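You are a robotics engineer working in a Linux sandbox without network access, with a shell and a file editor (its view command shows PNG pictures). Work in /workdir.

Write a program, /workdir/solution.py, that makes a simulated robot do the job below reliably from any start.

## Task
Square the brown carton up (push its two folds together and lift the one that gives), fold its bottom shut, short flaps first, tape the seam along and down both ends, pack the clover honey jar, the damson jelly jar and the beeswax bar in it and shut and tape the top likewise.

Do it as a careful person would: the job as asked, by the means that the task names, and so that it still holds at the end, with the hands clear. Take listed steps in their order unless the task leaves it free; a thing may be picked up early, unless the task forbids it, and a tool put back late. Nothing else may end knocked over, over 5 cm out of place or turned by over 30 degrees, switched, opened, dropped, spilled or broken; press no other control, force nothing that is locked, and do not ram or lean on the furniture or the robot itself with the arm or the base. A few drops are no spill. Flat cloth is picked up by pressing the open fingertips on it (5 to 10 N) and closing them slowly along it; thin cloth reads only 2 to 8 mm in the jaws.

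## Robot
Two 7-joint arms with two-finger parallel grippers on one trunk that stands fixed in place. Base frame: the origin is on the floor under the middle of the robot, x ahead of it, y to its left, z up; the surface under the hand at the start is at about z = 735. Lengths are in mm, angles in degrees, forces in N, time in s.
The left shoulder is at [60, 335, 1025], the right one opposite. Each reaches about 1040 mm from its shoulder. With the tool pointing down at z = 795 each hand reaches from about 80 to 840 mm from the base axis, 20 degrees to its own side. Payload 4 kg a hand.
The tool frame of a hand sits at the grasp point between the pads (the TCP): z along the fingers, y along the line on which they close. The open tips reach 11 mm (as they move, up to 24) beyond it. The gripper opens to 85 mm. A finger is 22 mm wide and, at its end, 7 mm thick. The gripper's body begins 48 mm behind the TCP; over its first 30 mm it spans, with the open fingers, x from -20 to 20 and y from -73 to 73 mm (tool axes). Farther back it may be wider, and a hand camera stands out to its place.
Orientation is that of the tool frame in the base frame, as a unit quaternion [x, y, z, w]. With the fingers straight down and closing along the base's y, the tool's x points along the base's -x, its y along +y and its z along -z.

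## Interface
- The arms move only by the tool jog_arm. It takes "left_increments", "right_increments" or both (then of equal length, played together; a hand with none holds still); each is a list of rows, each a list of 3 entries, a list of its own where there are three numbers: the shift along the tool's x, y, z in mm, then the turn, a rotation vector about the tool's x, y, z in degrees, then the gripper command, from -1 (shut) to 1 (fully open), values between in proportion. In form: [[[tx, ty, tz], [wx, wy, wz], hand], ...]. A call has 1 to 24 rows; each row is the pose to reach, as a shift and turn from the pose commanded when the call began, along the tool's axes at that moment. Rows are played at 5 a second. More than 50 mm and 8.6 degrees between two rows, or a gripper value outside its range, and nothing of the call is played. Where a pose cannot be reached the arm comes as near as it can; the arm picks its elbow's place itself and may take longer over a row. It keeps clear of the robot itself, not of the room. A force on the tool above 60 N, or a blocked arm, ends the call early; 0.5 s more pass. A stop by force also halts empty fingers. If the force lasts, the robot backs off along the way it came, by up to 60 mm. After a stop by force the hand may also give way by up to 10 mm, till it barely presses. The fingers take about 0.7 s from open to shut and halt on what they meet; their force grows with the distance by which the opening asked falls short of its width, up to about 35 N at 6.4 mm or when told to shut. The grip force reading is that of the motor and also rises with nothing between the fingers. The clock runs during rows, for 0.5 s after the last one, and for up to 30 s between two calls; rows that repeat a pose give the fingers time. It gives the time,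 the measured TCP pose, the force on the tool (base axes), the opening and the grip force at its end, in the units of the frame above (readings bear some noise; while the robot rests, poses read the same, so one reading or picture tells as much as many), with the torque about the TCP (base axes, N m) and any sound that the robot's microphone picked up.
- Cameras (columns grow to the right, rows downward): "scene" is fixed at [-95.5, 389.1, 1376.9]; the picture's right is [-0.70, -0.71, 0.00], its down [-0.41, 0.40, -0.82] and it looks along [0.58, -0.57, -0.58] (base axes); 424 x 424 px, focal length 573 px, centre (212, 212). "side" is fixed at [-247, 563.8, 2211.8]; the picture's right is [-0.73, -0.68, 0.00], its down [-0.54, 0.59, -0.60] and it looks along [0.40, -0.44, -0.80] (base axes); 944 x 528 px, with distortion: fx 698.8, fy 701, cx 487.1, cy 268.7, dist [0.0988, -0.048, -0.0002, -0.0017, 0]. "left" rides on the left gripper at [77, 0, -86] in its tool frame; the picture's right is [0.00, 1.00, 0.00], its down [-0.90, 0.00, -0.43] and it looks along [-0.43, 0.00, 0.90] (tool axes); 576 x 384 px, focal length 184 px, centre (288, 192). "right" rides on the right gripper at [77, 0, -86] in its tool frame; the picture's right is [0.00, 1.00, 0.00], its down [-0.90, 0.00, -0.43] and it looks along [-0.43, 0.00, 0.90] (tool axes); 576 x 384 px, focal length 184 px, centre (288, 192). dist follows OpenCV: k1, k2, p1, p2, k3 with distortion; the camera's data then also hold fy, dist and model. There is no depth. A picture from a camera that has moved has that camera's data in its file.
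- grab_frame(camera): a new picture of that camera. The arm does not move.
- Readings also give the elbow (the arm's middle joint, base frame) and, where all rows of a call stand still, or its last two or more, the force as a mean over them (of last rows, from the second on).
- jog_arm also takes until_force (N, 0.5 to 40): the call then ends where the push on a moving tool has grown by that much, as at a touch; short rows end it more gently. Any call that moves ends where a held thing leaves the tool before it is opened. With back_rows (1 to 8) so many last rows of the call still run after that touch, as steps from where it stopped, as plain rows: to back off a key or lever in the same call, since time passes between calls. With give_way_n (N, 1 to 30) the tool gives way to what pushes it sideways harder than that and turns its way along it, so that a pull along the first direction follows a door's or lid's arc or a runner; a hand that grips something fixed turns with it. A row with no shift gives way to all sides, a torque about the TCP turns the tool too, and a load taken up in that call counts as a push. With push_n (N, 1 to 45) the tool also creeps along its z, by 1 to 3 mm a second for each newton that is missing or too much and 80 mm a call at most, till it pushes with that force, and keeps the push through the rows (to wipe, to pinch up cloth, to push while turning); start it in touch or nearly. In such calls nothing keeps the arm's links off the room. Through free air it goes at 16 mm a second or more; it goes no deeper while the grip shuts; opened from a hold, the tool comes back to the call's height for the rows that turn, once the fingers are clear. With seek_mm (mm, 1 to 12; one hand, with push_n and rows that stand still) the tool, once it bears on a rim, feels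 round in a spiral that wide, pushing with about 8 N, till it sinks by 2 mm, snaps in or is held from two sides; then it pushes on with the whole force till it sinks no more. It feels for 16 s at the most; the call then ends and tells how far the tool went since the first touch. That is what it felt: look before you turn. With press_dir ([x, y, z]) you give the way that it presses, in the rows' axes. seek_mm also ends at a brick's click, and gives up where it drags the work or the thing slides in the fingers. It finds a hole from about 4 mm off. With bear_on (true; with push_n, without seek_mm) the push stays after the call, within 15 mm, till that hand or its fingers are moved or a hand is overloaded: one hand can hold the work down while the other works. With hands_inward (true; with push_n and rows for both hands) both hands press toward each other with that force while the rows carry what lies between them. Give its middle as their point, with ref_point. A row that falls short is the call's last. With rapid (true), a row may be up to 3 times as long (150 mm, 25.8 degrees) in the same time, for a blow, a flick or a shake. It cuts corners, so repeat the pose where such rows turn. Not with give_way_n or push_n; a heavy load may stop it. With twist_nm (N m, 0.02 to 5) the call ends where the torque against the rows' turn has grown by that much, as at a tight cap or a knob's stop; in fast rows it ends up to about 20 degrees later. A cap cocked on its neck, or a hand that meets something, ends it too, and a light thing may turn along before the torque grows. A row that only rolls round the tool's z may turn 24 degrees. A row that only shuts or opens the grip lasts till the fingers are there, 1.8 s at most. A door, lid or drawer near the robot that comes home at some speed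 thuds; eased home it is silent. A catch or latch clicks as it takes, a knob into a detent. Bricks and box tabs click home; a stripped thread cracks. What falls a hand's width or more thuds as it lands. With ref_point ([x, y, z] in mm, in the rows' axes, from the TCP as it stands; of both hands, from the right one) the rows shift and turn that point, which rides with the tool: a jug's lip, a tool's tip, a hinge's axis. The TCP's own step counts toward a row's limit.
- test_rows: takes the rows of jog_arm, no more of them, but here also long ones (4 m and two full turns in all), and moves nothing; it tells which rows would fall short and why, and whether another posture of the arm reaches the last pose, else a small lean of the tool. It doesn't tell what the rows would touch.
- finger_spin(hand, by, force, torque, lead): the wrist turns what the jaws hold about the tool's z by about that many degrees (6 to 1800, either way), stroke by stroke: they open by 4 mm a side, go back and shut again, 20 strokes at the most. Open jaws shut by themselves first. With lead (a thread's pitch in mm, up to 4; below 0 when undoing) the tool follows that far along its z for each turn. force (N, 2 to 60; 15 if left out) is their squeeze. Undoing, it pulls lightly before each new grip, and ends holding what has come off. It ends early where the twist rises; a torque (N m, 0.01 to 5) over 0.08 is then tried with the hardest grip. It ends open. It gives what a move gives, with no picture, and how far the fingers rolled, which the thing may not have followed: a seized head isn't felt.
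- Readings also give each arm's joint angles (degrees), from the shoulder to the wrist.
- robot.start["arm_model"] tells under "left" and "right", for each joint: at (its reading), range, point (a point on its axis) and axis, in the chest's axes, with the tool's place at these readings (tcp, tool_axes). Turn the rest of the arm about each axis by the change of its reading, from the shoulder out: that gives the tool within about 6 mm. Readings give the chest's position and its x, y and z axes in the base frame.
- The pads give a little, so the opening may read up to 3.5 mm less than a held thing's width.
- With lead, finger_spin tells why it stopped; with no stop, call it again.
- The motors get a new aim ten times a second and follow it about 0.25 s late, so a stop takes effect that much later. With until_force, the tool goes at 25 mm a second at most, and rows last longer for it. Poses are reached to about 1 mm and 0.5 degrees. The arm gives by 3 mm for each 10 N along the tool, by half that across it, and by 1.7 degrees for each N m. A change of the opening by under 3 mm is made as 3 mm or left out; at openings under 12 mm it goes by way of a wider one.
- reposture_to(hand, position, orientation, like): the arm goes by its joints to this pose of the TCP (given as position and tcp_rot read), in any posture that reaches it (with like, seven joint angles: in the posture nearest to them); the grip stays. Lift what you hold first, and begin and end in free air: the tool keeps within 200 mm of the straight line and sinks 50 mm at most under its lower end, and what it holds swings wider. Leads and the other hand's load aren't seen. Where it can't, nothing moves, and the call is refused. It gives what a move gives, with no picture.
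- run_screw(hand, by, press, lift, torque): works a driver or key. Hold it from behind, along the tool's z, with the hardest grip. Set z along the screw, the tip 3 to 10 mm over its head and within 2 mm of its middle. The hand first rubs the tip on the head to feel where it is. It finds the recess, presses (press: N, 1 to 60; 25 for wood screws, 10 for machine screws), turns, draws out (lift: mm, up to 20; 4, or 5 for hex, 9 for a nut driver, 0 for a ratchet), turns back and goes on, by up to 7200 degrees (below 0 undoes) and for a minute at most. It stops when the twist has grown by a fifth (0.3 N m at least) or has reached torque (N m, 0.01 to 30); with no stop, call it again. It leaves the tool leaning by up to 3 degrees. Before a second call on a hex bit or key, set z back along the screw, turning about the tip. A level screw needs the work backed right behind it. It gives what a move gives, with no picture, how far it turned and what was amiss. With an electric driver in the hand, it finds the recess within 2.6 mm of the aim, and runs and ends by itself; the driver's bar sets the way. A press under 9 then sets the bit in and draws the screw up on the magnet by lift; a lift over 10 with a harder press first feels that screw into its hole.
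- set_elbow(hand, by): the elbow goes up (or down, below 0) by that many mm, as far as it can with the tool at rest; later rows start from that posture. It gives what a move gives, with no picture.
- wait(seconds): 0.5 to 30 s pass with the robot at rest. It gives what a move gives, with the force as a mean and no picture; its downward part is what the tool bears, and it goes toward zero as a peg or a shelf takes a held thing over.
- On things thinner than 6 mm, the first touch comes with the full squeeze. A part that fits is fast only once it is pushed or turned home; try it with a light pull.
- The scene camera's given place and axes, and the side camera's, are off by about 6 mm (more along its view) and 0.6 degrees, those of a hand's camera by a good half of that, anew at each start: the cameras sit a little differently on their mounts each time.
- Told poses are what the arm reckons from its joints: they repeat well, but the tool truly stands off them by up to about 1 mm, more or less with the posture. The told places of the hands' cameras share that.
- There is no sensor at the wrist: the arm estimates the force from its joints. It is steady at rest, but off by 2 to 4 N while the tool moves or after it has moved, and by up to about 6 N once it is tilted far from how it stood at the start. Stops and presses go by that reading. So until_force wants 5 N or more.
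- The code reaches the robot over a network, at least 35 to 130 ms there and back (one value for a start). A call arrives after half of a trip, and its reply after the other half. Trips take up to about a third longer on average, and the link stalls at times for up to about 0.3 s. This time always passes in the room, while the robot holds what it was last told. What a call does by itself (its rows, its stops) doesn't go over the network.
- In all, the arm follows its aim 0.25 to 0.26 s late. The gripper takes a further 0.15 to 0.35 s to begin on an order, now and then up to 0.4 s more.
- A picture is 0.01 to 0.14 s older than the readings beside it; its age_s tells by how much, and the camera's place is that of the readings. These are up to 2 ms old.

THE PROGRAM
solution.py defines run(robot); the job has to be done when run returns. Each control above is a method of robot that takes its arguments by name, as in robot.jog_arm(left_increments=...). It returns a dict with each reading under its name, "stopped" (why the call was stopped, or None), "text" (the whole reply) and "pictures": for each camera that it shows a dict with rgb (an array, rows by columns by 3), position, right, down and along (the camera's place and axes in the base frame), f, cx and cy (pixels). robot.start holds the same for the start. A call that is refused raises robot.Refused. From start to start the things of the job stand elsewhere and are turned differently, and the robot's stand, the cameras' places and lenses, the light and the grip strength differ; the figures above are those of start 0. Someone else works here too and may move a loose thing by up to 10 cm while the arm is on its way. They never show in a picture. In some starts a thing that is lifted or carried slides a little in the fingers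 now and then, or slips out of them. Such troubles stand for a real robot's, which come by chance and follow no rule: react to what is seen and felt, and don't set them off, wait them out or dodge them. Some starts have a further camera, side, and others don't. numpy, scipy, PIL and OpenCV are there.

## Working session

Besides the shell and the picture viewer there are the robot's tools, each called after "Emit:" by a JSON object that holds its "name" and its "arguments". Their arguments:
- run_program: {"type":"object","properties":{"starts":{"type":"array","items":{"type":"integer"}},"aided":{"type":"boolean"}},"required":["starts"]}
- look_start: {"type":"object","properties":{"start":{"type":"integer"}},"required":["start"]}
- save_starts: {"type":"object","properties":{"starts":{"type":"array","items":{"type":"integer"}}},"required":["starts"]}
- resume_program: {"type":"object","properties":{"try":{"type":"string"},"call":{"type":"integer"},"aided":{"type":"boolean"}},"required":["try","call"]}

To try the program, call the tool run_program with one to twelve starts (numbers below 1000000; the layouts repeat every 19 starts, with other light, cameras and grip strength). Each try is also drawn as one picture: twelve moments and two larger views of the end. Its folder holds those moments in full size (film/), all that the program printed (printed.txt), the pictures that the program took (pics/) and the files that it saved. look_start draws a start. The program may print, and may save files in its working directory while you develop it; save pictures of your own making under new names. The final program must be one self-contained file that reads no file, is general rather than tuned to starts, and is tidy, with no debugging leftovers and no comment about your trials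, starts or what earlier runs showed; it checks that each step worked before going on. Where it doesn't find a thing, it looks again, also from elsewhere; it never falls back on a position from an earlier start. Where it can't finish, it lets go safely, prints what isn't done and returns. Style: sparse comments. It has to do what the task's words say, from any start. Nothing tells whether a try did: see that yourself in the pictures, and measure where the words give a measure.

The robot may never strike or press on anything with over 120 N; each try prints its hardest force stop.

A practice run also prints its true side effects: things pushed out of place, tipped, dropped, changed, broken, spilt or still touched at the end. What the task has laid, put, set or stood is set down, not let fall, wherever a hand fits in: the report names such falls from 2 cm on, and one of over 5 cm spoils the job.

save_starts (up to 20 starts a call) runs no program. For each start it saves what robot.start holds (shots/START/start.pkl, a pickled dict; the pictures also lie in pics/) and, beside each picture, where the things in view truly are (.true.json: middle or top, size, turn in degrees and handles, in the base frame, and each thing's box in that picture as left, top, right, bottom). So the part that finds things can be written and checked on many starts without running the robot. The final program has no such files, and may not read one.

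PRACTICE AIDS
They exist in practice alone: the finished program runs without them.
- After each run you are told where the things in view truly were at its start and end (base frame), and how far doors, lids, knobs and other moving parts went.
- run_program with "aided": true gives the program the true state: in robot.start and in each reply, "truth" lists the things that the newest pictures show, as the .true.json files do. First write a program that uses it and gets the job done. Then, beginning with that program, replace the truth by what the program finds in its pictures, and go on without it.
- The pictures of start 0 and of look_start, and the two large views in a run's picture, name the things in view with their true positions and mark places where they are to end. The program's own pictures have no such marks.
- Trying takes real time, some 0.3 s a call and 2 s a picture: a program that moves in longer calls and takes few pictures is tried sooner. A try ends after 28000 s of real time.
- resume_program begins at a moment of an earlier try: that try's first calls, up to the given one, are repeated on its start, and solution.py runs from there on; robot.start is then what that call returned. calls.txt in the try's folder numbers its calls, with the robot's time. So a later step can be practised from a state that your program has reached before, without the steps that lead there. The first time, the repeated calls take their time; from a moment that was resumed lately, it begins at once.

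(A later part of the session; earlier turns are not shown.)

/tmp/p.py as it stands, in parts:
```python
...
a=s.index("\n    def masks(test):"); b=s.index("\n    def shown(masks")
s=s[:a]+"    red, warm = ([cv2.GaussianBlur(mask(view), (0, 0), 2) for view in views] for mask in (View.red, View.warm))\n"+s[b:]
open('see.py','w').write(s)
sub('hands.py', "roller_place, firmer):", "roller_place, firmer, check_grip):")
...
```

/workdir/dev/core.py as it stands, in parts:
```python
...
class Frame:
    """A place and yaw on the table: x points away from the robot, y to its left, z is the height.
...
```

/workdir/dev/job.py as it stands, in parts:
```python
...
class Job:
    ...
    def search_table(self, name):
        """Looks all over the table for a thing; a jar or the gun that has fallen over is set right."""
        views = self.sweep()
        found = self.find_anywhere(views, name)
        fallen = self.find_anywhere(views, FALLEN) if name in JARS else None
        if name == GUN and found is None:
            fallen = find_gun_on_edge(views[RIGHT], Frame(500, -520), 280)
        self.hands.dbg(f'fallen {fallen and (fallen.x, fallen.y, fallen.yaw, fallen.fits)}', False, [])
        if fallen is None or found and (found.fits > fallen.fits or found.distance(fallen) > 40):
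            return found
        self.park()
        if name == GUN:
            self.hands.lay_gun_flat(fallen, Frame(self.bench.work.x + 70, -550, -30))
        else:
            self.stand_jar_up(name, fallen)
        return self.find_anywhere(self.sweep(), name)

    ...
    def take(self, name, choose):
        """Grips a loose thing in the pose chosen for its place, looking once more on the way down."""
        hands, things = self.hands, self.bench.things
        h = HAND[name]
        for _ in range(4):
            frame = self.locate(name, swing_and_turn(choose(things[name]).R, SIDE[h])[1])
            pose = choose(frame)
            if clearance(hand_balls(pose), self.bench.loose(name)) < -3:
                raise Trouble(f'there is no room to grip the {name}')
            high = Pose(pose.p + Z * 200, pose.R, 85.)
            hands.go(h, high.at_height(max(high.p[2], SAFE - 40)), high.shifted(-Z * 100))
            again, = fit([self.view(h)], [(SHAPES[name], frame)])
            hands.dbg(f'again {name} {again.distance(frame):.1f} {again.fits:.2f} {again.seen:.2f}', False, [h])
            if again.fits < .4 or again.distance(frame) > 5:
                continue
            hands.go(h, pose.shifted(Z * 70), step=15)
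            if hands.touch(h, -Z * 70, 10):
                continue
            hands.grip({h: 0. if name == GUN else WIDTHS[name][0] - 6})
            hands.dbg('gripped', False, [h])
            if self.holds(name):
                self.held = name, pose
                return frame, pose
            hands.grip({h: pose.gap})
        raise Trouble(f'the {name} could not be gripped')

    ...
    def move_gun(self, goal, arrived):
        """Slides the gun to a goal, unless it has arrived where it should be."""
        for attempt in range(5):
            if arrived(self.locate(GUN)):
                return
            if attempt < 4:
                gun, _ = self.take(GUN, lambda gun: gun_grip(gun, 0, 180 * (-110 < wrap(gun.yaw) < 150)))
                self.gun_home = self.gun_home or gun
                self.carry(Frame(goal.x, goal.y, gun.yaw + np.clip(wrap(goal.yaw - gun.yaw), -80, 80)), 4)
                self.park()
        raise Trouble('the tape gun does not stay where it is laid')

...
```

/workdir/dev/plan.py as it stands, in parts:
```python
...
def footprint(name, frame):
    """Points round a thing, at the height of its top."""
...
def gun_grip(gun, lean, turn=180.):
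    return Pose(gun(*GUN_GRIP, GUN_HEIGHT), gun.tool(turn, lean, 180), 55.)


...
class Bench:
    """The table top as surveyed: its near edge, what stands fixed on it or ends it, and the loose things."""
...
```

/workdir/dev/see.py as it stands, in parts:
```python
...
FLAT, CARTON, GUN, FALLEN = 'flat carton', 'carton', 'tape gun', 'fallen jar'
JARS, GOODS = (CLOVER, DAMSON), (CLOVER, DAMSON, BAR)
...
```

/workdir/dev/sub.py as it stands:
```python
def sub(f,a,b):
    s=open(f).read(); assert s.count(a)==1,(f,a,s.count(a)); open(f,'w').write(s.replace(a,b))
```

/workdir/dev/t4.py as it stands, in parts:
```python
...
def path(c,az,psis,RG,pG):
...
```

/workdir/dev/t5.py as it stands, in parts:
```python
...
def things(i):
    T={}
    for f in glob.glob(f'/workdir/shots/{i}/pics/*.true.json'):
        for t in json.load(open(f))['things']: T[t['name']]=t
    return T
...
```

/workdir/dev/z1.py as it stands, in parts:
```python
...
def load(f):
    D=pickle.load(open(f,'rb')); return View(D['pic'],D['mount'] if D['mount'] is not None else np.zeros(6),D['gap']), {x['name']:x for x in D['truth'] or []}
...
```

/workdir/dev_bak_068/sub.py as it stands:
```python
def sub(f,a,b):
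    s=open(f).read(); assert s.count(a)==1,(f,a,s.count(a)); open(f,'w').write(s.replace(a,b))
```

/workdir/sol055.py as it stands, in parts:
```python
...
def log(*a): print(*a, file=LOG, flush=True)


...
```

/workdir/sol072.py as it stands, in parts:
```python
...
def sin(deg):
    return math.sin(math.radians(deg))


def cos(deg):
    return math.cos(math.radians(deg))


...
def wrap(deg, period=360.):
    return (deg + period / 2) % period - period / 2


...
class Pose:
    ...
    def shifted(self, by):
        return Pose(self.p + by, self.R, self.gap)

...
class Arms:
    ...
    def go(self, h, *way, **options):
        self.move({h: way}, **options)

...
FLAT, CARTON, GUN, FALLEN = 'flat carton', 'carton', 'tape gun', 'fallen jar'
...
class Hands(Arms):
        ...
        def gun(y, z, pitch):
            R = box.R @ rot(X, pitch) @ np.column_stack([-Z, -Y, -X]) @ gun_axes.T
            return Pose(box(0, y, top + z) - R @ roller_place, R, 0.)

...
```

```bash
cd /workdir; ls runs/072_start100; ls runs/072_start100/pics | tr '\n' ' '; ls runs/072_start100/film; grep -n "grab_frame" runs/072_start100/calls.txt | cut -c1-100 | tr '\n' ';'; cat runs/072_start100/printed.txt
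```

```text
calls.txt
film
film.png
pics
printed.txt
solution.py
000_left.json 000_left.png 000_right.json 000_right.png 000_scene.json 000_scene.png 000_side.json 000_side.png 007_left.json 007_left.png 010_right.json 010_right.png 013_left.json 013_left.png 016_right.json 016_right.png 019_left.json 019_left.png 022_right.json 022_right.png 026_left.json 026_left.png 030_right.json 030_right.png 033_right.json 033_right.png 037_right.json 037_right.png 054_right.json 054_right.png 056_left.json 056_left.png 060_right.json 060_right.png 075_right.json 075_right.png 112_right.json 112_right.png 114_left.json 114_left.png 118_right.json 118_right.png 133_right.json 133_right.png 135_left.json 135_left.png 152_right.json 152_right.png 154_left.json 154_left.png 158_right.json 158_right.png 161_right.json 161_right.png 164_right.json 164_right.png 167_right.json 167_right.png 173_right.json 173_right.png 183_right.json 183_right.png 227_right.json 227_right.png 230_left.json 230_left.png 235_right.json 235_right.png 240_left.json 240_left.png 243_right.json 243_right.png 256_right.json 256_right.png 269_right.json 269_right.png 271_left.json 271_left.png 274_right.json 274_right.png 279_left.json 279_left.png 282_left.json 282_left.png 300_right.json 300_right.png 302_left.json 302_left.png 305_right.json 305_right.png 310_left.json 310_left.png 313_left.json 313_left.png 331_right.json 331_right.png 333_left.json 333_left.png 336_right.json 336_right.png 340_left.json 340_left.png 343_left.json 343_left.png 360_right.json 360_right.png 364_right.json 364_right.png 382_right.json 382_right.png 385_right.json 385_right.png 388_right.json 388_right.png 391_right.json 391_right.png 394_right.json 394_right.png 400_right.json 400_right.png 409_right.json 409_right.png 449_right.json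 449_right.png 452_left.json 452_left.png 457_right.json 457_right.png 463_right.json 463_right.png 466_right.json 466_right.png 469_right.json 469_right.png 482_right.json 482_right.png 00_0s.png
01_33s.png
02_69s.png
03_107s.png
04_153s.png
05_222s.png
06_279s.png
07_392s.png
08_539s.png
09_665s.png
10_791s.png
11_922s.png
6:6 9.9 s grab_frame;8:8 11.1 s grab_frame;11:11 15.2 s grab_frame;13:13 16.4 s grab_frame;16:16 20.8 s grab_frame;18:18 22.0 s grab_frame;21:21 28.2 s grab_frame;24:24 32.6 s grab_frame;27:27 34.9 s grab_frame;30:30 38.1 s grab_frame;43:43 65.3 s grab_frame;45:45 66.7 s grab_frame;48:48 70.7 s grab_frame;59:59 97.1 s grab_frame;87:87 167.4 s grab_frame;89:89 168.8 s grab_frame;92:92 171.2 s grab_frame;104:104 213.2 s grab_frame;106:106 214.6 s grab_frame;119:119 274.5 s grab_frame;121:121 275.9 s grab_frame;124:124 279.8 s grab_frame;127:127 283.6 s grab_frame;130:130 287.5 s grab_frame;133:133 291.5 s grab_frame;138:138 302.1 s grab_frame;147:147 321.3 s grab_frame;186:186 422.4 s grab_frame;189:189 426.7 s grab_frame;194:194 434.9 s grab_frame;198:198 439.1 s grab_frame;201:201 442.6 s grab_frame;213:213 472.3 s grab_frame;225:225 505.2 s grab_frame;227:227 506.5 s grab_frame;230:230 508.6 s grab_frame;234:234 515.6 s grab_frame;237:237 519.2 s grab_frame;254:254 559.2 s grab_frame;256:256 560.5 s grab_frame;259:259 562.6 s grab_frame;263:263 568.6 s grab_frame;266:266 572.3 s grab_frame;283:283 610.9 s grab_frame;285:285 612.2 s grab_frame;288:288 614.2 s grab_frame;292:292 621.2 s grab_frame;295:295 624.4 s grab_frame;311:311 662.9 s grab_frame;314:314 665.0 s grab_frame;331:331 722.5 s grab_frame;334:334 727.1 s grab_frame;337:337 731.6 s grab_frame;340:340 736.1 s grab_frame;343:343 740.9 s grab_frame;348:348 751.5 s grab_frame;357:357 770.0 s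 grab_frame;395:395 868.0 s grab_frame;398:398 871.9 s grab_frame;403:403 879.1 s grab_frame;408:408 886.8 s grab_frame;411:411 889.0 s grab_frame;414:414 892.2 s grab_frame;427:427 918.7 s grab_frame;Done.
```

```bash
cd /workdir/dev; cat > tapes.py <<'E'
import sys, glob, json, os, numpy as np, cv2
rows = []
for d in sorted(sum((glob.glob(f'/workdir/runs/{a}*') for a in sys.argv[1:]), [])):
    fs = sorted(f for f in glob.glob(d + '/pics/*.json') if not os.path.basename(f).startswith('000'))
    J = [json.load(open(f)) for f in fs]
    got = {}
    for i, (f, j) in enumerate(zip(fs, J)):
        p = j['position']
        if f.endswith('left.json') and i + 1 < len(fs) and fs[i + 1].endswith('right.json') and J[i + 1]['position'][1] < -380 and -60 < p[1] < 50 and 280 < p[0] < 420 and abs(J[i + 1]['position'][2] - p[2]) < 4:
            got['bottom' if p[2] > 1075 else 'top'] = i, p[2] - 196
    tiles = []
    for k in ('bottom', 'top'):
        for s in (0, 1):
            if k not in got: tiles.append(np.zeros((200, 200, 3), np.uint8)); continue
            i, z = got[k]; j = J[i + s]; im = cv2.imread(fs[i + s][:-4] + 'png')
            side = 1 - 2 * s
            c = np.array([445 - side * 75 * np.sin(np.radians(23)), -204 + side * 75 * np.cos(np.radians(23)), z - 25]) - j['position']
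            u = int(j['cx'] + j['f'] * c @ j['right'] / (c @ j['along'])); v = int(j['cy'] + j['f'] * c @ j['down'] / (c @ j['along']))
            im = cv2.copyMakeBorder(im, 100, 100, 100, 100, 0)
            t = cv2.resize(im[v + 100 - 85:v + 100 + 85, u + 100 - 85:u + 100 + 85], (200, 200), interpolation=cv2.INTER_CUBIC)
            cv2.putText(t, d.split('start')[-1] + ' ' + k[0] + 'LR'[s], (2, 14), 0, .5, (0, 255, 255), 1)
            tiles.append(t)
    rows.append(np.hstack(tiles))
if len(rows) % 2: rows.append(rows[0] * 0)
cv2.imwrite('/workdir/v/a.png', np.vstack([np.hstack(rows[i:i + 2]) for i in range(0, len(rows), 2)]))
E
python tapes.py 072
```

```text
(no output)
```

View /workdir/v/a.png

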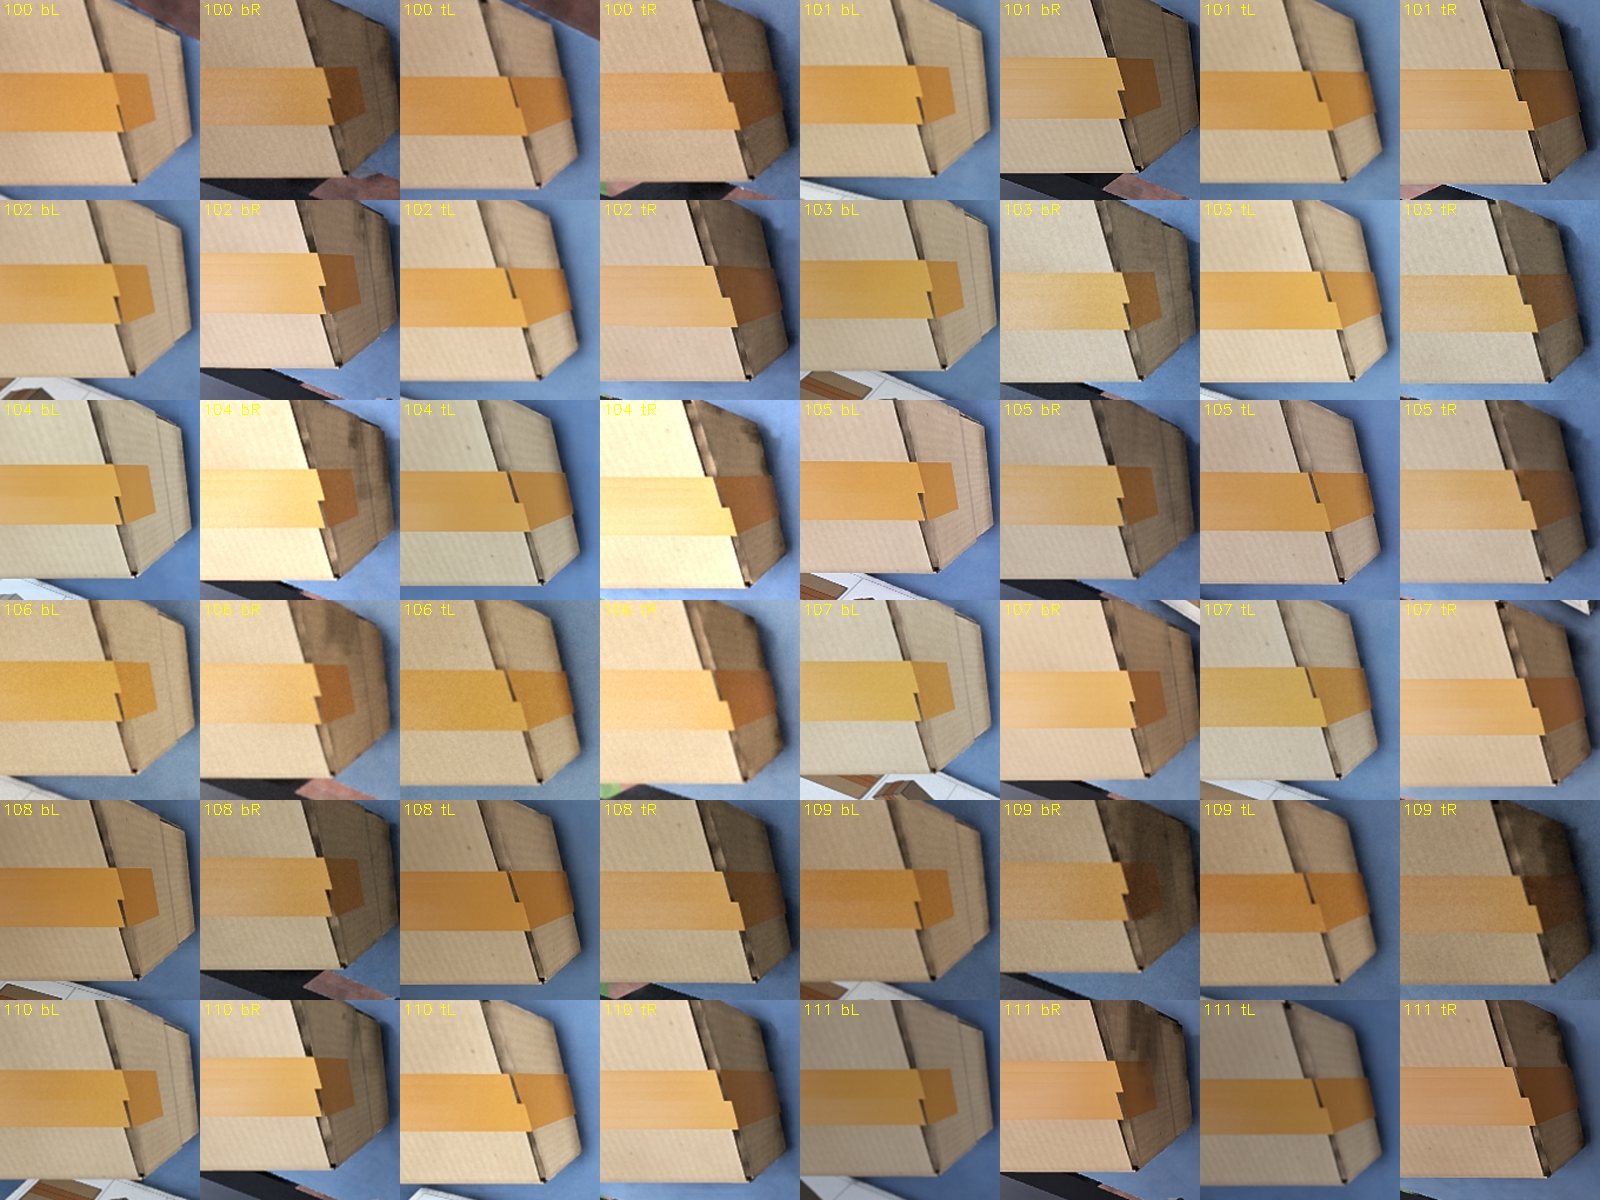

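```bash
cd /workdir; grep -h "BENCH" runs/0[56]*_start{14,33,52}/log.txt | cut -c1-200; echo; grep -h "BENCH" runs/0[56]*_start{9,28,47,66}/log.txt | cut -c1-200; echo; grep -h BENCH runs/06[57]*/log.txt | sed 's/.*tape.: \(([^)]*)\).*/\1/' | tr '\n' ' '
```

```text
BENCH 160.0 445.0 {'flat': (396, -184, 73), 'tape': (389, -609, 11), 'clov': (436, 174, -1), 'dams': (426, 15, -2), 'bees': (337, 189, -43)} {'left': array([-1.8,  2.5, -4. ,  0.1, -0. , -0.4]), 'righ
BENCH 175.0 445.0 {'flat': (396, -183, 73), 'tape': (388, -609, 11), 'clov': (438, 175, -3), 'dams': (427, 15, 0), 'bees': (339, 188, -43)} {'left': array([ 1.2,  0.6, -3.1,  0.1, -0.1,  0.1]), 'right
BENCH 175.0 445.0 {'flat': (396, -183, 73), 'tape': (388, -609, 11), 'clov': (438, 175, -3), 'dams': (427, 16, 1), 'bees': (339, 189, -43)} {'left': array([ 1.3,  0.7, -3.1,  0.1, -0.1,  0.1]), 'right
BENCH 175.0 445.0 {'flat': (396, -183, 73), 'tape': (388, -609, 11), 'clov': (438, 175, -2), 'dams': (427, 16, 0), 'bees': (339, 189, -43)} {'left': array([ 1.4,  0.9, -3.2,  0.1, -0.1,  0.1]), 'right
BENCH 180.0 445.0 {'flat': (397, -182, 73), 'tape': (388, -608, 11), 'clov': (438, 176, -4), 'dams': (427, 16, -1), 'bees': (340, 189, -43)} {'left': array([ 0.5,  0.6,  1.9, -0. , -0.6,  0.4]), 'righ

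BENCH 230.0 445.0 {'flat': (431, -313, 34), 'tape': (471, -615, -11), 'clov': (478, -10, 0), 'dams': (334, -8, -1), 'bees': (635, 47, 18)} {'left': array([ 1.7,  1. , -5.5,  0.1, -0.2,  0.3]), 'right'
BENCH 230.0 445.0 {'flat': (431, -313, 34), 'tape': (471, -616, -11), 'clov': (478, -10, 0), 'dams': (334, -9, 1), 'bees': (634, 47, 18)} {'left': array([ 1.8,  1.7, -5.7,  0.1, -0.2,  0.3]), 'right':
BENCH 230.0 445.0 {'flat': (430, -312, 34), 'tape': (470, -614, -11), 'clov': (478, -8, 0), 'dams': (333, -6, -3), 'bees': (635, 49, 18)} {'left': array([-1.8,  0.5, -5.1, -0.2,  0. , -0. ]), 'right':
BENCH 235.0 445.0 {'flat': (432, -312, 34), 'tape': (472, -613, -11), 'clov': (479, -9, 1), 'dams': (334, -7, 2), 'bees': (635, 49, 18)} {'left': array([-6. ,  4.9, -5.2,  0.2,  0.2,  0.1]), 'right': 
BENCH 230.0 445.0 {'flat': (430, -311, 34), 'tape': (470, -612, -11), 'clov': (478, -8, -1), 'dams': (334, -6, 2), 'bees': (634, 48, 18)} {'left': array([ 1.8,  2.2, -2.4, -0.2,  0.2, -0.3]), 'right':

(406, -430, 19) (497, -569, 5) (549, -519, 3) (396, -580, 23) (520, -519, -4) (562, -498, 14) (444, -515, 5) (569, -547, 5) (472, -613, -11) (511, -469, 3) (497, -615, 5) (509, -448, 24) (533, -538, -14) (388, -608, 11) (452, -561, 21) (464, -550, 22) (540, -433, 13) (493, -422, 26) (453, -590, 2) (406, -432, 19) (493, -568, 4) (548, -517, 3) (395, -580, 23) (470, -612, -11) 
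```

View /workdir/runs/072_start109/film.png

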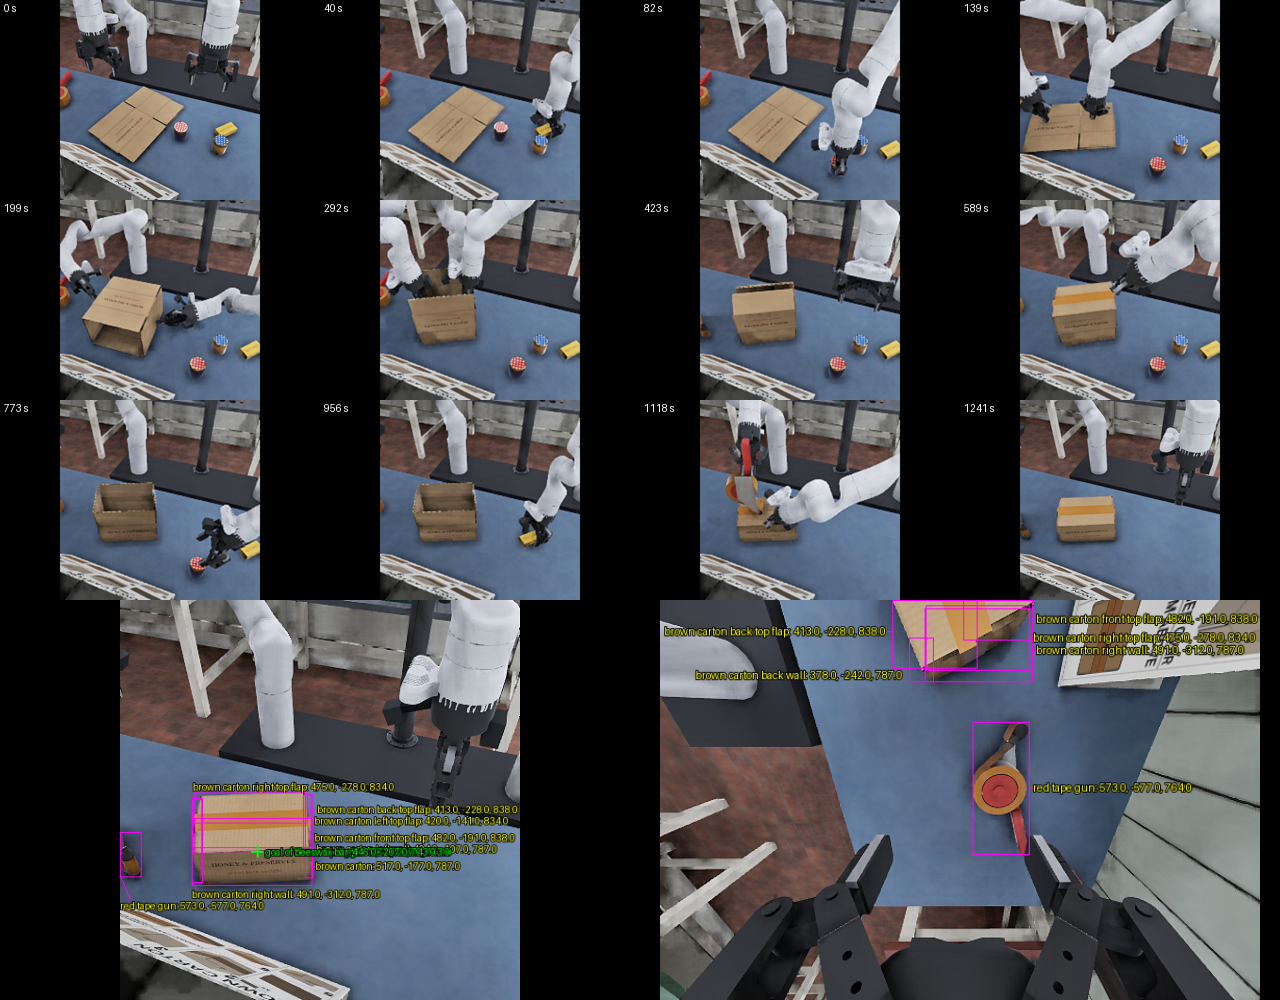

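View /workdir/runs/072_start104/film.png

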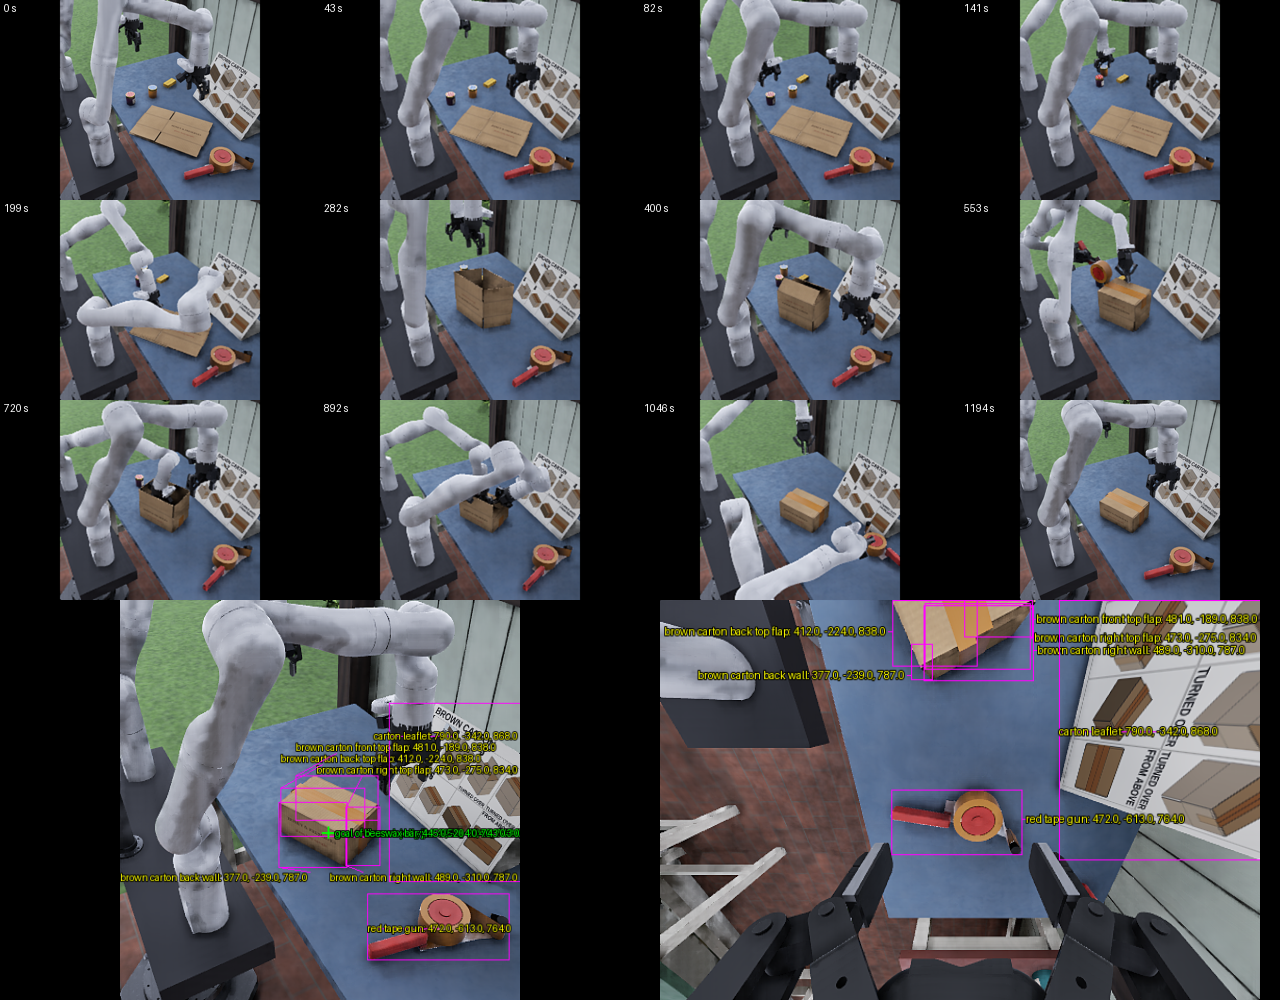

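```bash
cd /workdir/dev; python - <<'E'
from sub import sub
sub('job.py', """                gun, _ = self.take(GUN, lambda gun: gun_grip(gun, 0, 180 * (-110 < wrap(gun.yaw) < 150)))
                self.gun_home = self.gun_home or gun
""", """                gun, _ = self.take(GUN, lambda gun: gun_grip(gun, 0, 180 * (-110 < wrap(gun.yaw) < 150)))
""")
sub('job.py', """            hands.go(h, pose.shifted(Z * 70), step=15)
""", """            if name == GUN:
                self.gun_home = self.gun_home or frame
            hands.go(h, pose.shifted(Z * 70), step=15)
""")
E
cd ..; for r in runs/05[4-9]* runs/065* runs/067*; do grep -h -A1 "LOST" $r/log.txt | grep -B1 "thud" | grep LOST | sed "s|^|$r |" | cut -c6-150; done; grep -h "left the tool" runs/072*/calls.txt | head; head -c 600 runs/072_start109/calls.txt
```

```text
065_start50    LOST 705.8 stopped in row 9 (left hand): th move rise put_in
067_start56    LOST 418.9 stopped in row 4 (right hand): t move go withdraw
067_start60    LOST 585.4 stopped in row 7 (left hand): th move rise put_in
1 3.0 s jog_arm
2 4.8 s reposture_to
3 5.7 s reposture_to
4 8.4 s jog_arm
5 9.5 s wait
6 9.5 s grab_frame
7 10.6 s wait
8 10.8 s grab_frame
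9 13.6 s jog_arm
10 14.6 s wait
11 14.7 s grab_frame
12 15.7 s wait
13 15.8 s grab_frame
14 18.8 s jog_arm
15 19.8 s wait
16 19.9 s grab_frame
17 20.9 s wait
18 21.0 s grab_frame
19 26.0 s jog_arm
20 27.0 s wait
21 27.1 s grab_frame
22 27.9 s jog_arm
23 29.7 s jog_arm
24 30.7 s wait
25 30.8 s grab_frame
26 32.8 s jog_arm
27 33.9 s wait
28 33.9 s grab_frame
29 34.9 s jog_arm
30 40.3 s jog_arm
31 42.7 s jog_arm
32 44.0 s jog_arm
33 46.5 s jog_arm
34 48.6 s j
```

```bash
cd /workdir; for r in runs/05[4-9]* runs/065* runs/067*; do grep -H -A2 "^\[trouble\].*thud" $r/log.txt 2>/dev/null | cut -c6-130 ; done | grep -v "^--" | awk '{print}' | cut -c1-125 | head -80; echo; grep -H "left the tool" runs/05[4-9]*/printed.txt runs/06[57]*/printed.txt | cut -c6-120
```

```text
054_start0/log.txt:[trouble] t=721.5 n=336 thud
054_start0/log.txt-   l [540.2  82.8 988.1] lag [0. 0. 0.] F [0.1 1.1 0. ] T [-0.1 -0.1 -0. ] 36.3 12 26 -18 87 3 54 21
054_start0/log.txt-   r [ 470.2 -470.3 1064.3] lag [0. 0. 0.] F [ 0.6 -1.  -1. ] T [0.2 0.  0.1] 85.1 -54 26 -55 81 21 84 90
055_start18/log.txt:[trouble] t=419.9 n=184 thud
055_start18/log.txt-   l [ 383.8   41.1 1133.7] lag [0. 0. 0.] F [-0.1  0.2 -1.8] T [-0.1 -0.1 -0.1] 0.0 -13 7 -54 89 -2 68 2
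055_start18/log.txt-   r [ 537.3 -496.1 1127.9] lag [0. 0. 0.] F [ 2.  -0.4  0.7] T [-0.   0.4  0.2] 0.0 -70 80 -141 90 74 94
056_start18/log.txt:[trouble] t=422.9 n=189 thud
056_start18/log.txt-   l [ 384.4   40.5 1133.5] lag [0. 0. 0.] F [-0.5  0.7 -1.9] T [-0.2  0.1 -0.1] 0.0 -13 8 -54 89 -2 68 2
056_start18/log.txt-   r [ 536.3 -503.2 1119.8] lag [0. 0. 0.] F [ 2.7 -0.2  2.6] T [-0.1  0.5  0.2] 0.0 -70 81 -141 91 74 95
057_start16/log.txt:[trouble] t=712.6 n=352 thud
057_start16/log.txt-   l [539.9 235.  987.9] lag [0. 0. 0.] F [-1.3  1.  -1. ] T [-0.2 -0.2  0. ] 36.4 2 18 -9 98 -1 49 14
057_start16/log.txt-   r [ 470.  -469.6 1065.2] lag [0. 0. 0.] F [ 0.  -0.5  0.3] T [0.1 0.  0. ] 85.2 -54 25 -55 82 21 84 90
057_start26/log.txt:[trouble] t=492.3 n=235 thud
057_start26/log.txt-   l [ 534.8  -45.5 1083.4] lag [0. 0. 0.] F [ 0.8  1.6 -1.3] T [-0.5  0.2  0.2] 0.0 -5 49 -59 58 1 76 72
057_start26/log.txt-   r [ 533.9 -462.8 1151.3] lag [0. 0. 0.] F [ 3.9 -2.4 -0.4] T [0.3 0.3 0.2] 0.0 -66 77 -144 92 75 96 13
058_start27/log.txt:[trouble] t=882.9 n=408 thud
058_start27/log.txt-   l [ 541.   -50.3 1009.7] lag [0. 0. 0.] F [1.5 0.3 0. ] T [-0.2  0.  -0.1] 0.0 -5 56 -61 62 6 70 76
058_start27/log.txt-   r [ 506.5 -624.1 1026.9] lag [0. 0. 0.] F [-0.5  1.6  1.4] T [-0.4  0.2 -0.1] 0.0 -85 90 -133 104 88 8
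058_start30/log.txt:[trouble] t=431.1 n=195 thud
058_start30/log.txt-   l [ 532.1  -43.6 1083.8] lag [0. 0. 0.] F [-0.7  0.8 -0.2] T [-0.2  0.1 -0.1] 0.0 -7 52 -68 59 9 76 67
058_start30/log.txt-   r [ 465.3 -607.1 1039.9] lag [0. 0. 0.] F [-2.   1.  -0.5] T [ 0.  -0.2 -0.3] 0.0 -94 83 -129 108 78 8
058_start34/log.txt:[trouble] t=694.9 n=338 thud
058_start34/log.txt-   l [380.4 251.  987.6] lag [0. 0. 0.] F [-0.8  0.8 -0.3] T [-0.2 -0.3  0. ] 35.6 -7 -2 -15 122 -8 46 29
058_start34/log.txt-   r [ 470.4 -469.1 1065.3] lag [0. 0. 0.] F [ 0.7 -0.2  1.4] T [ 0.1 -0.   0. ] 85.2 -52 24 -50 82 18 83
065_start50/log.txt:[trouble] t=705.8 n=357 thud
065_start50/log.txt-   l [517.8 132.1 987.5] lag [0. 0. 0.] F [-0.1 -0.5 -0.1] T [ 0.  -0.1 -0.1] 35.1 -4 30 -30 84 -0 66 77
065_start50/log.txt-   r [ 470.  -469.8 1064.9] lag [0. 0. 0.] F [3.1 1.9 0.5] T [-0.5  0.4 -0.2] 84.8 -49 23 -46 82 16 82 94
067_start56/log.txt:[trouble] t=418.9 n=195 thud
067_start56/log.txt-   l [ 533.3  -42.1 1083.8] lag [0. 0. 0.] F [-1.7  1.1 -0.3] T [ 0.  -0.   0.3] 0.0 -7 52 -67 58 8 76 68
067_start56/log.txt-   r [ 560.7 -445.2 1067.9] lag [0. 0. 0.] F [-2.   2.8 -2.1] T [ 0.1 -0.1 -0.5] 0.0 -63 91 -142 95 78 94
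067_start60/log.txt:[trouble] t=585.4 n=288 thud
067_start60/log.txt-   l [380.3 236.1 953. ] lag [0. 0. 0.] F [-0.1  1.1 -1.8] T [ 0. -0.  0.] 48.0 16 20 -17 105 20 72 33
067_start60/log.txt-   r [ 470.1 -469.3 1065.1] lag [0. 0. 0.] F [0.8 0.7 0.9] T [0.  0.1 0. ] 85.2 -53 25 -52 81 19 83 91

054_start0/printed.txt:Trouble at "pack the beeswax bar": stopped in row 6 (left hand): the held thing left the too
055_start16/printed.txt:Trouble at "make room": stopped in row 11 (left hand): the held thing left the tool; the co
055_start18/printed.txt:Trouble at "tape the bottom": stopped in row 9 (right hand): the held thing left the tool; 
056_start18/printed.txt:Trouble at "tape the bottom": stopped in row 10 (right hand): the held thing left the tool;
057_start16/printed.txt:Trouble at "pack the beeswax bar": stopped in row 9 (left hand): the held thing left the to
057_start18/printed.txt:Trouble at "tape the top": stopped in row 5 (right hand): the held thing left the tool; the
057_start26/printed.txt:Trouble at "tape the bottom": stopped in row 5 (right hand): the held thing left the tool; 
058_start27/printed.txt:Trouble at "tape the top": stopped in row 11 (right hand): the held thing left the tool; th
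058_start30/printed.txt:Trouble at "tape the bottom": stopped in row 9 (right hand): the held thing left the tool; 
058_start30/printed.txt:Trouble at "tape the top": stopped in row 6 (right hand): the held thing left the tool; the
058_start33/printed.txt:Trouble at "tape the bottom": stopped in row 17 (right hand): the held thing left the tool;
058_start34/printed.txt:Trouble at "pack the beeswax bar": stopped in row 5 (left hand): the held thing left the to
058_start34/printed.txt:Trouble at "pack the beeswax bar": stopped in row 4 (left hand): the held thing left the to
065_start39/printed.txt:Trouble at "pack the clover honey jar": stopped in row 5 (left hand): the held thing left t
065_start40/printed.txt:Trouble at "tape the top": stopped in row 7 (right hand): the held thing left the tool; the
065_start43/printed.txt:Trouble at "tape the top": stopped in row 18 (right hand): the held thing left the tool; th
065_start50/printed.txt:Trouble at "tape the bottom": stopped in row 1 (right hand): the held thing left the tool; 
065_start50/printed.txt:Trouble at "pack the beeswax bar": stopped in row 4 (left hand): the held thing left the to
065_start50/printed.txt:Trouble at "pack the beeswax bar": stopped in row 9 (left hand): the held thing left the to
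067_start54/printed.txt:Trouble at "make room": stopped in row 11 (left hand): the held thing left the tool; the co
067_start54/printed.txt:Trouble at "tape the bottom": stopped in row 10 (right hand): the held thing left the tool;
067_start56/printed.txt:Trouble at "tape the bottom": stopped in row 4 (right hand): the held thing left the tool; 
067_start56/printed.txt:Trouble at "pack the damson jelly jar": stopped in row 5 (left hand): the held thing left t
067_start59/printed.txt:Trouble at "pack the beeswax bar": stopped in row 5 (left hand): the held thing left the to
067_start59/printed.txt:Trouble at "tape the top": stopped in row 9 (right hand): the held thing left the tool; the
067_start60/printed.txt:Trouble at "pack the clover honey jar": stopped in row 7 (left hand): the held thing left t
067_start61/printed.txt:Trouble at "pack the damson jelly jar": stopped in row 5 (left hand): the held thing left t
```

```bash
cd /workdir; python - <<'E'
import glob, re, pickle
seen = {}
for d in sorted(glob.glob('runs/06[57]_start*')):
    s = int(d.split('start')[1]); 
    for l in open(d + '/log.txt'):
        if l.startswith('BENCH'): seen[s % 19] = (d, l.split("} {")[0][6:]); break
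for k in sorted(seen): print(k, seen[k][0][5:], seen[k][1].replace("'", ''))
E
cat dev/u9.py | head -40; ls runs/067_start60 | grep step
```

```text
0 067_start57 235.0 445.0 {flat: (485, -180, -10), tape: (453, -590, 2), clov: (410, 67, 1), dams: (304, 24, 0), bees: (659, 29, -49)
1 067_start58 170.0 445.0 {flat: (388, -5, 31), tape: (406, -432, 19), clov: (513, 165, 0), dams: (457, 270, -1), bees: (296, 306, 16)
2 067_start59 175.0 411.0 {flat: (388, -204, -3), tape: (493, -568, 4), clov: (235, -45, 1), dams: (311, 75, 1), bees: (602, 135, 35)
3 067_start60 230.0 445.0 {flat: (385, -199, -10), tape: (548, -517, 3), clov: (320, 69, -3), dams: (464, 114, 1), bees: (608, 83, -74)
4 067_start61 135.0 445.0 {flat: (366, -250, -2), tape: (395, -580, 23), clov: (254, 27, 4), dams: (498, 52, -1), bees: (360, 75, -49)
5 065_start43 335.0 457.0 {flat: (506, -203, 6), tape: (520, -519, -4), clov: (582, 99, 0), dams: (664, 55, 2), bees: (482, 190, 5)
6 065_start44 285.0 445.0 {flat: (392, -14, 0), tape: (562, -498, 14), clov: (415, 229, 0), dams: (561, 215, -1), bees: (679, 148, -32)
7 065_start45 230.0 445.0 {flat: (411, -227, -1), tape: (444, -515, 5), clov: (482, 174, 1), dams: (557, 68, 1), bees: (345, 61, 84)
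8 065_start46 235.0 445.0 {flat: (364, -100, 14), tape: (569, -547, 5), clov: (443, 164, -2), dams: (595, -19, -2), bees: (561, 97, -12)
9 067_start66 230.0 445.0 {flat: (430, -311, 34), tape: (470, -612, -11), clov: (478, -8, -1), dams: (334, -6, 2), bees: (634, 48, 18)
10 065_start48 230.0 445.0 {flat: (451, -166, 27), tape: (511, -469, 3), clov: (469, 111, 1), dams: (293, 124, 1), bees: (526, 252, 33)
11 065_start49 285.0 445.0 {flat: (481, -281, 0), tape: (497, -615, 5), clov: (343, 14, 0), dams: (482, 87, 1), bees: (649, 0, 42)
12 065_start50 235.0 445.0 {flat: (371, -71, 21), tape: (509, -448, 24), clov: (313, 308, 0), dams: (415, 241, 0), bees: (519, 133, 82)
13 067_start51 285.0 445.0 {flat: (439, -194, -26), tape: (533, -538, -14), clov: (563, 67, 0), dams: (414, 99, 1), bees: (667, 195, -54)
14 067_start52 180.0 445.0 {flat: (397, -182, 73), tape: (388, -608, 11), clov: (438, 176, -4), dams: (427, 16, -1), bees: (340, 189, -43)
15 067_start53 235.0 445.0 {flat: (401, -210, -21), tape: (452, -561, 21), clov: (437, 109, 0), dams: (445, 205, -2), bees: (323, 106, -32)
16 067_start54 230.0 445.0 {flat: (432, -300, -36), tape: (464, -550, 22), clov: (323, 25, 0), dams: (530, 103, -3), bees: (439, -16, -23)
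17 067_start55 330.0 452.0 {flat: (605, -145, -5), tape: (540, -433, 13), clov: (412, 219, 0), dams: (498, 115, -3), bees: (645, 251, 85)
18 067_start56 285.0 445.0 {flat: (447, -122, 27), tape: (493, -422, 26), clov: (485, 137, 0), dams: (614, 239, 1), bees: (600, 31, -9)
exec(open('u0.py').read()); exec(open('plan.py').read())
import sys
def survey(run):
    V={h:[] for h in HANDS}; mounts={h:np.zeros(6) for h in HANDS}; T={}
    for n in range(1,7):
        f=glob.glob(f'{run}/d{n:03d}_*.pkl')[0]; h=f.split('_')[-1][:-4]; D=load(f); V[h].append(View(D['pic'],mounts[h]))
        T.update({t['name']:t for t in D['truth'] or []})
    A=V[LEFT]+V[RIGHT]
    sheet,=search(A,SHEET,Frame(460,-130),340,cell=5.)
    flat,=fit(A,[(SHAPES[FLAT],slot_to_left(A,sheet))],(9,5,3),list(mounts.values()))
    F={FLAT:flat,GUN:find(V[RIGHT],GUN,SHAPES[GUN],Frame(470,-500),360)}
    for k in GOODS: F[k]=find(V[LEFT],k,SHAPES[k],Frame(470,130),360)
    return A,F,T
def picture(A,B):
    xs,ys=np.arange(900,100,-2.5),np.arange(650,-950,-2.5)
    grid=np.stack(np.broadcast_arrays(xs[:,None],ys,TABLE),axis=-1); S=0;W=1e-6
    for v in A:
        p=v.project(grid); w=v.sample(v.clear,p)*(1e-3+v.sample(v.table(),p)); S=S+v.sample(v.rgb,p)*w[...,None]; W=W+w
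    im=np.uint8(S/W[...,None])[:,:,::-1].copy(); P=lambda p:(int((650-p[1])/2.5),int((900-p[0])/2.5))
    for p in B.obstacles(): cv2.circle(im,P(p),1,(0,0,255),-1)
    cv2.line(im,P((B.edge,600)),P((B.edge,-900)),(0,255,0)); cv2.circle(im,P(B.work.origin),4,(0,255,255),-1)
    return im,P
if __name__=='__main__':
    ims=[]
    for a in sys.argv[1:]:
      for run in glob.glob(f'/workdir/runs/{a}'):
        A,F,T=survey(run); B=Bench(A,F); print(run[14:],B.edge,B.work.x); ims.append(picture(A,B)[0])
    while len(ims)%2: ims.append(ims[0]*0)
    cv2.imwrite('/workdir/v/a.png',np.vstack([np.hstack(ims[k:k+2]) for k in range(0,len(ims),2)]))
step01.pkl
step02.pkl
step03.pkl
step04.pkl
step05.pkl
step06.pkl
step07.pkl
```

```bash
cd /workdir/dev; cat core.py see.py plan.py hands.py > /tmp/lib.py; cat > fz.py <<'E'
exec(open('/tmp/lib.py').read())
import glob, pickle, sys, copy, multiprocessing as mp
benches = {}
for d in sorted(glob.glob('/workdir/runs/06[57]_start*')):
    benches[int(d.split('start')[1]) % 19] = pickle.load(open(d + '/step01.pkl', 'rb'))
def bench(k):
    D = benches[k]; b = Bench.__new__(Bench); b.__dict__.update(D['bench'])
    b.things = {n: Frame(*v) for n, v in D['things'].items()}; b.work, b.halfway = Frame(*D['work']), Frame(*D['halfway']); return b
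def gap(b, name):
    me = footprint(name, b.things[name]); out = {}
    for n, f in b.things.items():
        if n != name:
            o = footprint(n, f); inside = cv2.pointPolygonTest(cv2.convexHull(np.float32(o[:, :2])), tuple(map(float, b.things[name].origin[:2])), False) > 0
            out[n] = -1 if inside else cdist(me[:, :2], o[:, :2]).min()
    out['fixed'] = cdist(me[:, :2], b.fixed[:, :2]).min(); out['edge'] = me[:, 0].min() - b.edge
    return out
if len(sys.argv) == 1:
    for k in sorted(benches):
        b = bench(k); f = b.things[FLAT]
        print(k, 'flat', {n[:4]: round(v) for n, v in gap(b, FLAT).items()}, 'gun', {n[:4]: round(v) for n, v in gap(b, GUN).items() if n in ('fixed', 'edge')}, round(b.things[GUN].y - f.y),
              'goods', [(round(min(v for m, v in gap(b, n).items() if m in GOODS)), round(gap(b, n)['fixed']), round(gap(b, n)['edge']), round(b.things[n].y - f.y)) for n in GOODS])
E
python fz.py
```

```text
0 flat {'tape': 151, 'clov': 15, 'dams': 59, 'bees': 21, 'fixe': 13, 'edge': 92} gun {'fixe': 109, 'edge': 66} -410 goods [(61, 258, 148, 247), (61, 334, 42, 204), (179, 78, 380, 209)]
1 flat {'tape': 136, 'clov': 41, 'dams': 48, 'bees': 94, 'fixe': 52, 'edge': 11} gun {'fixe': 101, 'edge': 93} -427 goods [(66, 149, 316, 171), (66, 259, 260, 276), (90, 292, 79, 311)]
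2 flat {'tape': 106, 'clov': 8, 'dams': 59, 'bees': 127, 'fixe': 42, 'edge': 75} gun {'fixe': 102, 'edge': 166} -364 goods [(87, 360, 33, 159), (87, 318, 109, 278), (222, 103, 380, 339)]
3 flat {'tape': 87, 'clov': 37, 'dams': 107, 'bees': 91, 'fixe': 70, 'edge': -5} gun {'fixe': 57, 'edge': 166} -318 goods [(97, 276, 63, 267), (85, 163, 207, 313), (85, 39, 346, 282)]
4 flat {'tape': 64, 'clov': 58, 'dams': 92, 'bees': 91, 'fixe': 59, 'edge': 96} gun {'fixe': 76, 'edge': 121} -330 goods [(63, 340, 92, 277), (67, 136, 336, 302), (63, 240, 180, 325)]
5 flat {'tape': 72, 'clov': 77, 'dams': 49, 'bees': 183, 'fixe': 96, 'edge': 23} gun {'fixe': 121, 'edge': 30} -316 goods [(39, 218, 220, 301), (39, 127, 302, 258), (65, 307, 102, 393)]
6 flat {'tape': 235, 'clov': 28, 'dams': 31, 'bees': 110, 'fixe': 144, 'edge': -22} gun {'fixe': 111, 'edge': 130} -484 goods [(93, 292, 103, 243), (65, 185, 249, 229), (65, 70, 346, 162)]
7 flat {'tape': 34, 'clov': 187, 'dams': 83, 'bees': 55, 'fixe': 124, 'edge': 51} gun {'fixe': 144, 'edge': 62} -287 goods [(76, 226, 225, 401), (76, 102, 300, 296), (105, 304, 90, 288)]
8 flat {'tape': 240, 'clov': 24, 'dams': 89, 'bees': 64, 'fixe': 117, 'edge': -41} gun {'fixe': 63, 'edge': 183} -447 goods [(63, 209, 181, 264), (59, 38, 333, 81), (59, 61, 280, 197)]
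9 flat {'tape': 38, 'clov': 62, 'dams': 91, 'bees': 195, 'fixe': 49, 'edge': -11} gun {'fixe': 131, 'edge': 84} -301 goods [(90, 224, 221, 303), (90, 356, 77, 305), (96, 159, 357, 359)]
10 flat {'tape': 63, 'clov': 25, 'dams': 115, 'bees': 153, 'fixe': 15, 'edge': 22} gun {'fixe': 102, 'edge': 128} -303 goods [(78, 176, 212, 277), (123, 351, 36, 290), (78, 220, 248, 418)]
11 flat {'tape': 81, 'clov': 82, 'dams': 153, 'bees': 54, 'fixe': 107, 'edge': 67} gun {'fixe': 104, 'edge': 60} -333 goods [(104, 361, 31, 295), (104, 269, 170, 368), (129, 94, 318, 282)]
12 flat {'tape': 150, 'clov': 159, 'dams': 64, 'bees': 44, 'fixe': 28, 'edge': -51} gun {'fixe': 78, 'edge': 137} -377 goods [(67, 290, 51, 378), (67, 195, 153, 312), (83, 60, 258, 203)]
13 flat {'tape': 86, 'clov': 74, 'dams': 41, 'bees': 223, 'fixe': 14, 'edge': -42} gun {'fixe': 98, 'edge': 92} -345 goods [(98, 40, 251, 261), (98, 190, 102, 292), (111, 63, 339, 389)]
14 flat {'tape': 202, 'clov': 200, 'dams': 44, 'bees': 173, 'fixe': 19, 'edge': 0} gun {'fixe': 207, 'edge': 59} -425 goods [(26, 215, 231, 358), (106, 192, 220, 198), (26, 241, 114, 371)]
15 flat {'tape': 59, 'clov': 95, 'dams': 188, 'bees': 55, 'fixe': 21, 'edge': -21} gun {'fixe': 176, 'edge': 76} -351 goods [(39, 126, 175, 319), (43, 137, 183, 416), (39, 219, 41, 317)]
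16 flat {'tape': 1, 'clov': 123, 'dams': 171, 'bees': 31, 'fixe': 44, 'edge': -10} gun {'fixe': 78, 'edge': 94} -251 goods [(53, 352, 66, 324), (98, 208, 274, 403), (53, 211, 161, 284)]
17 flat {'tape': 32, 'clov': 157, 'dams': 35, 'bees': 167, 'fixe': 13, 'edge': 130} gun {'fixe': 89, 'edge': 63} -288 goods [(81, 339, 55, 364), (81, 305, 141, 260), (128, 163, 290, 396)]
18 flat {'tape': 39, 'clov': 8, 'dams': 166, 'bees': 30, 'fixe': 41, 'edge': -37} gun {'fixe': 142, 'edge': 73} -300 goods [(82, 217, 173, 259), (111, 118, 302, 362), (82, 72, 269, 153)]
```

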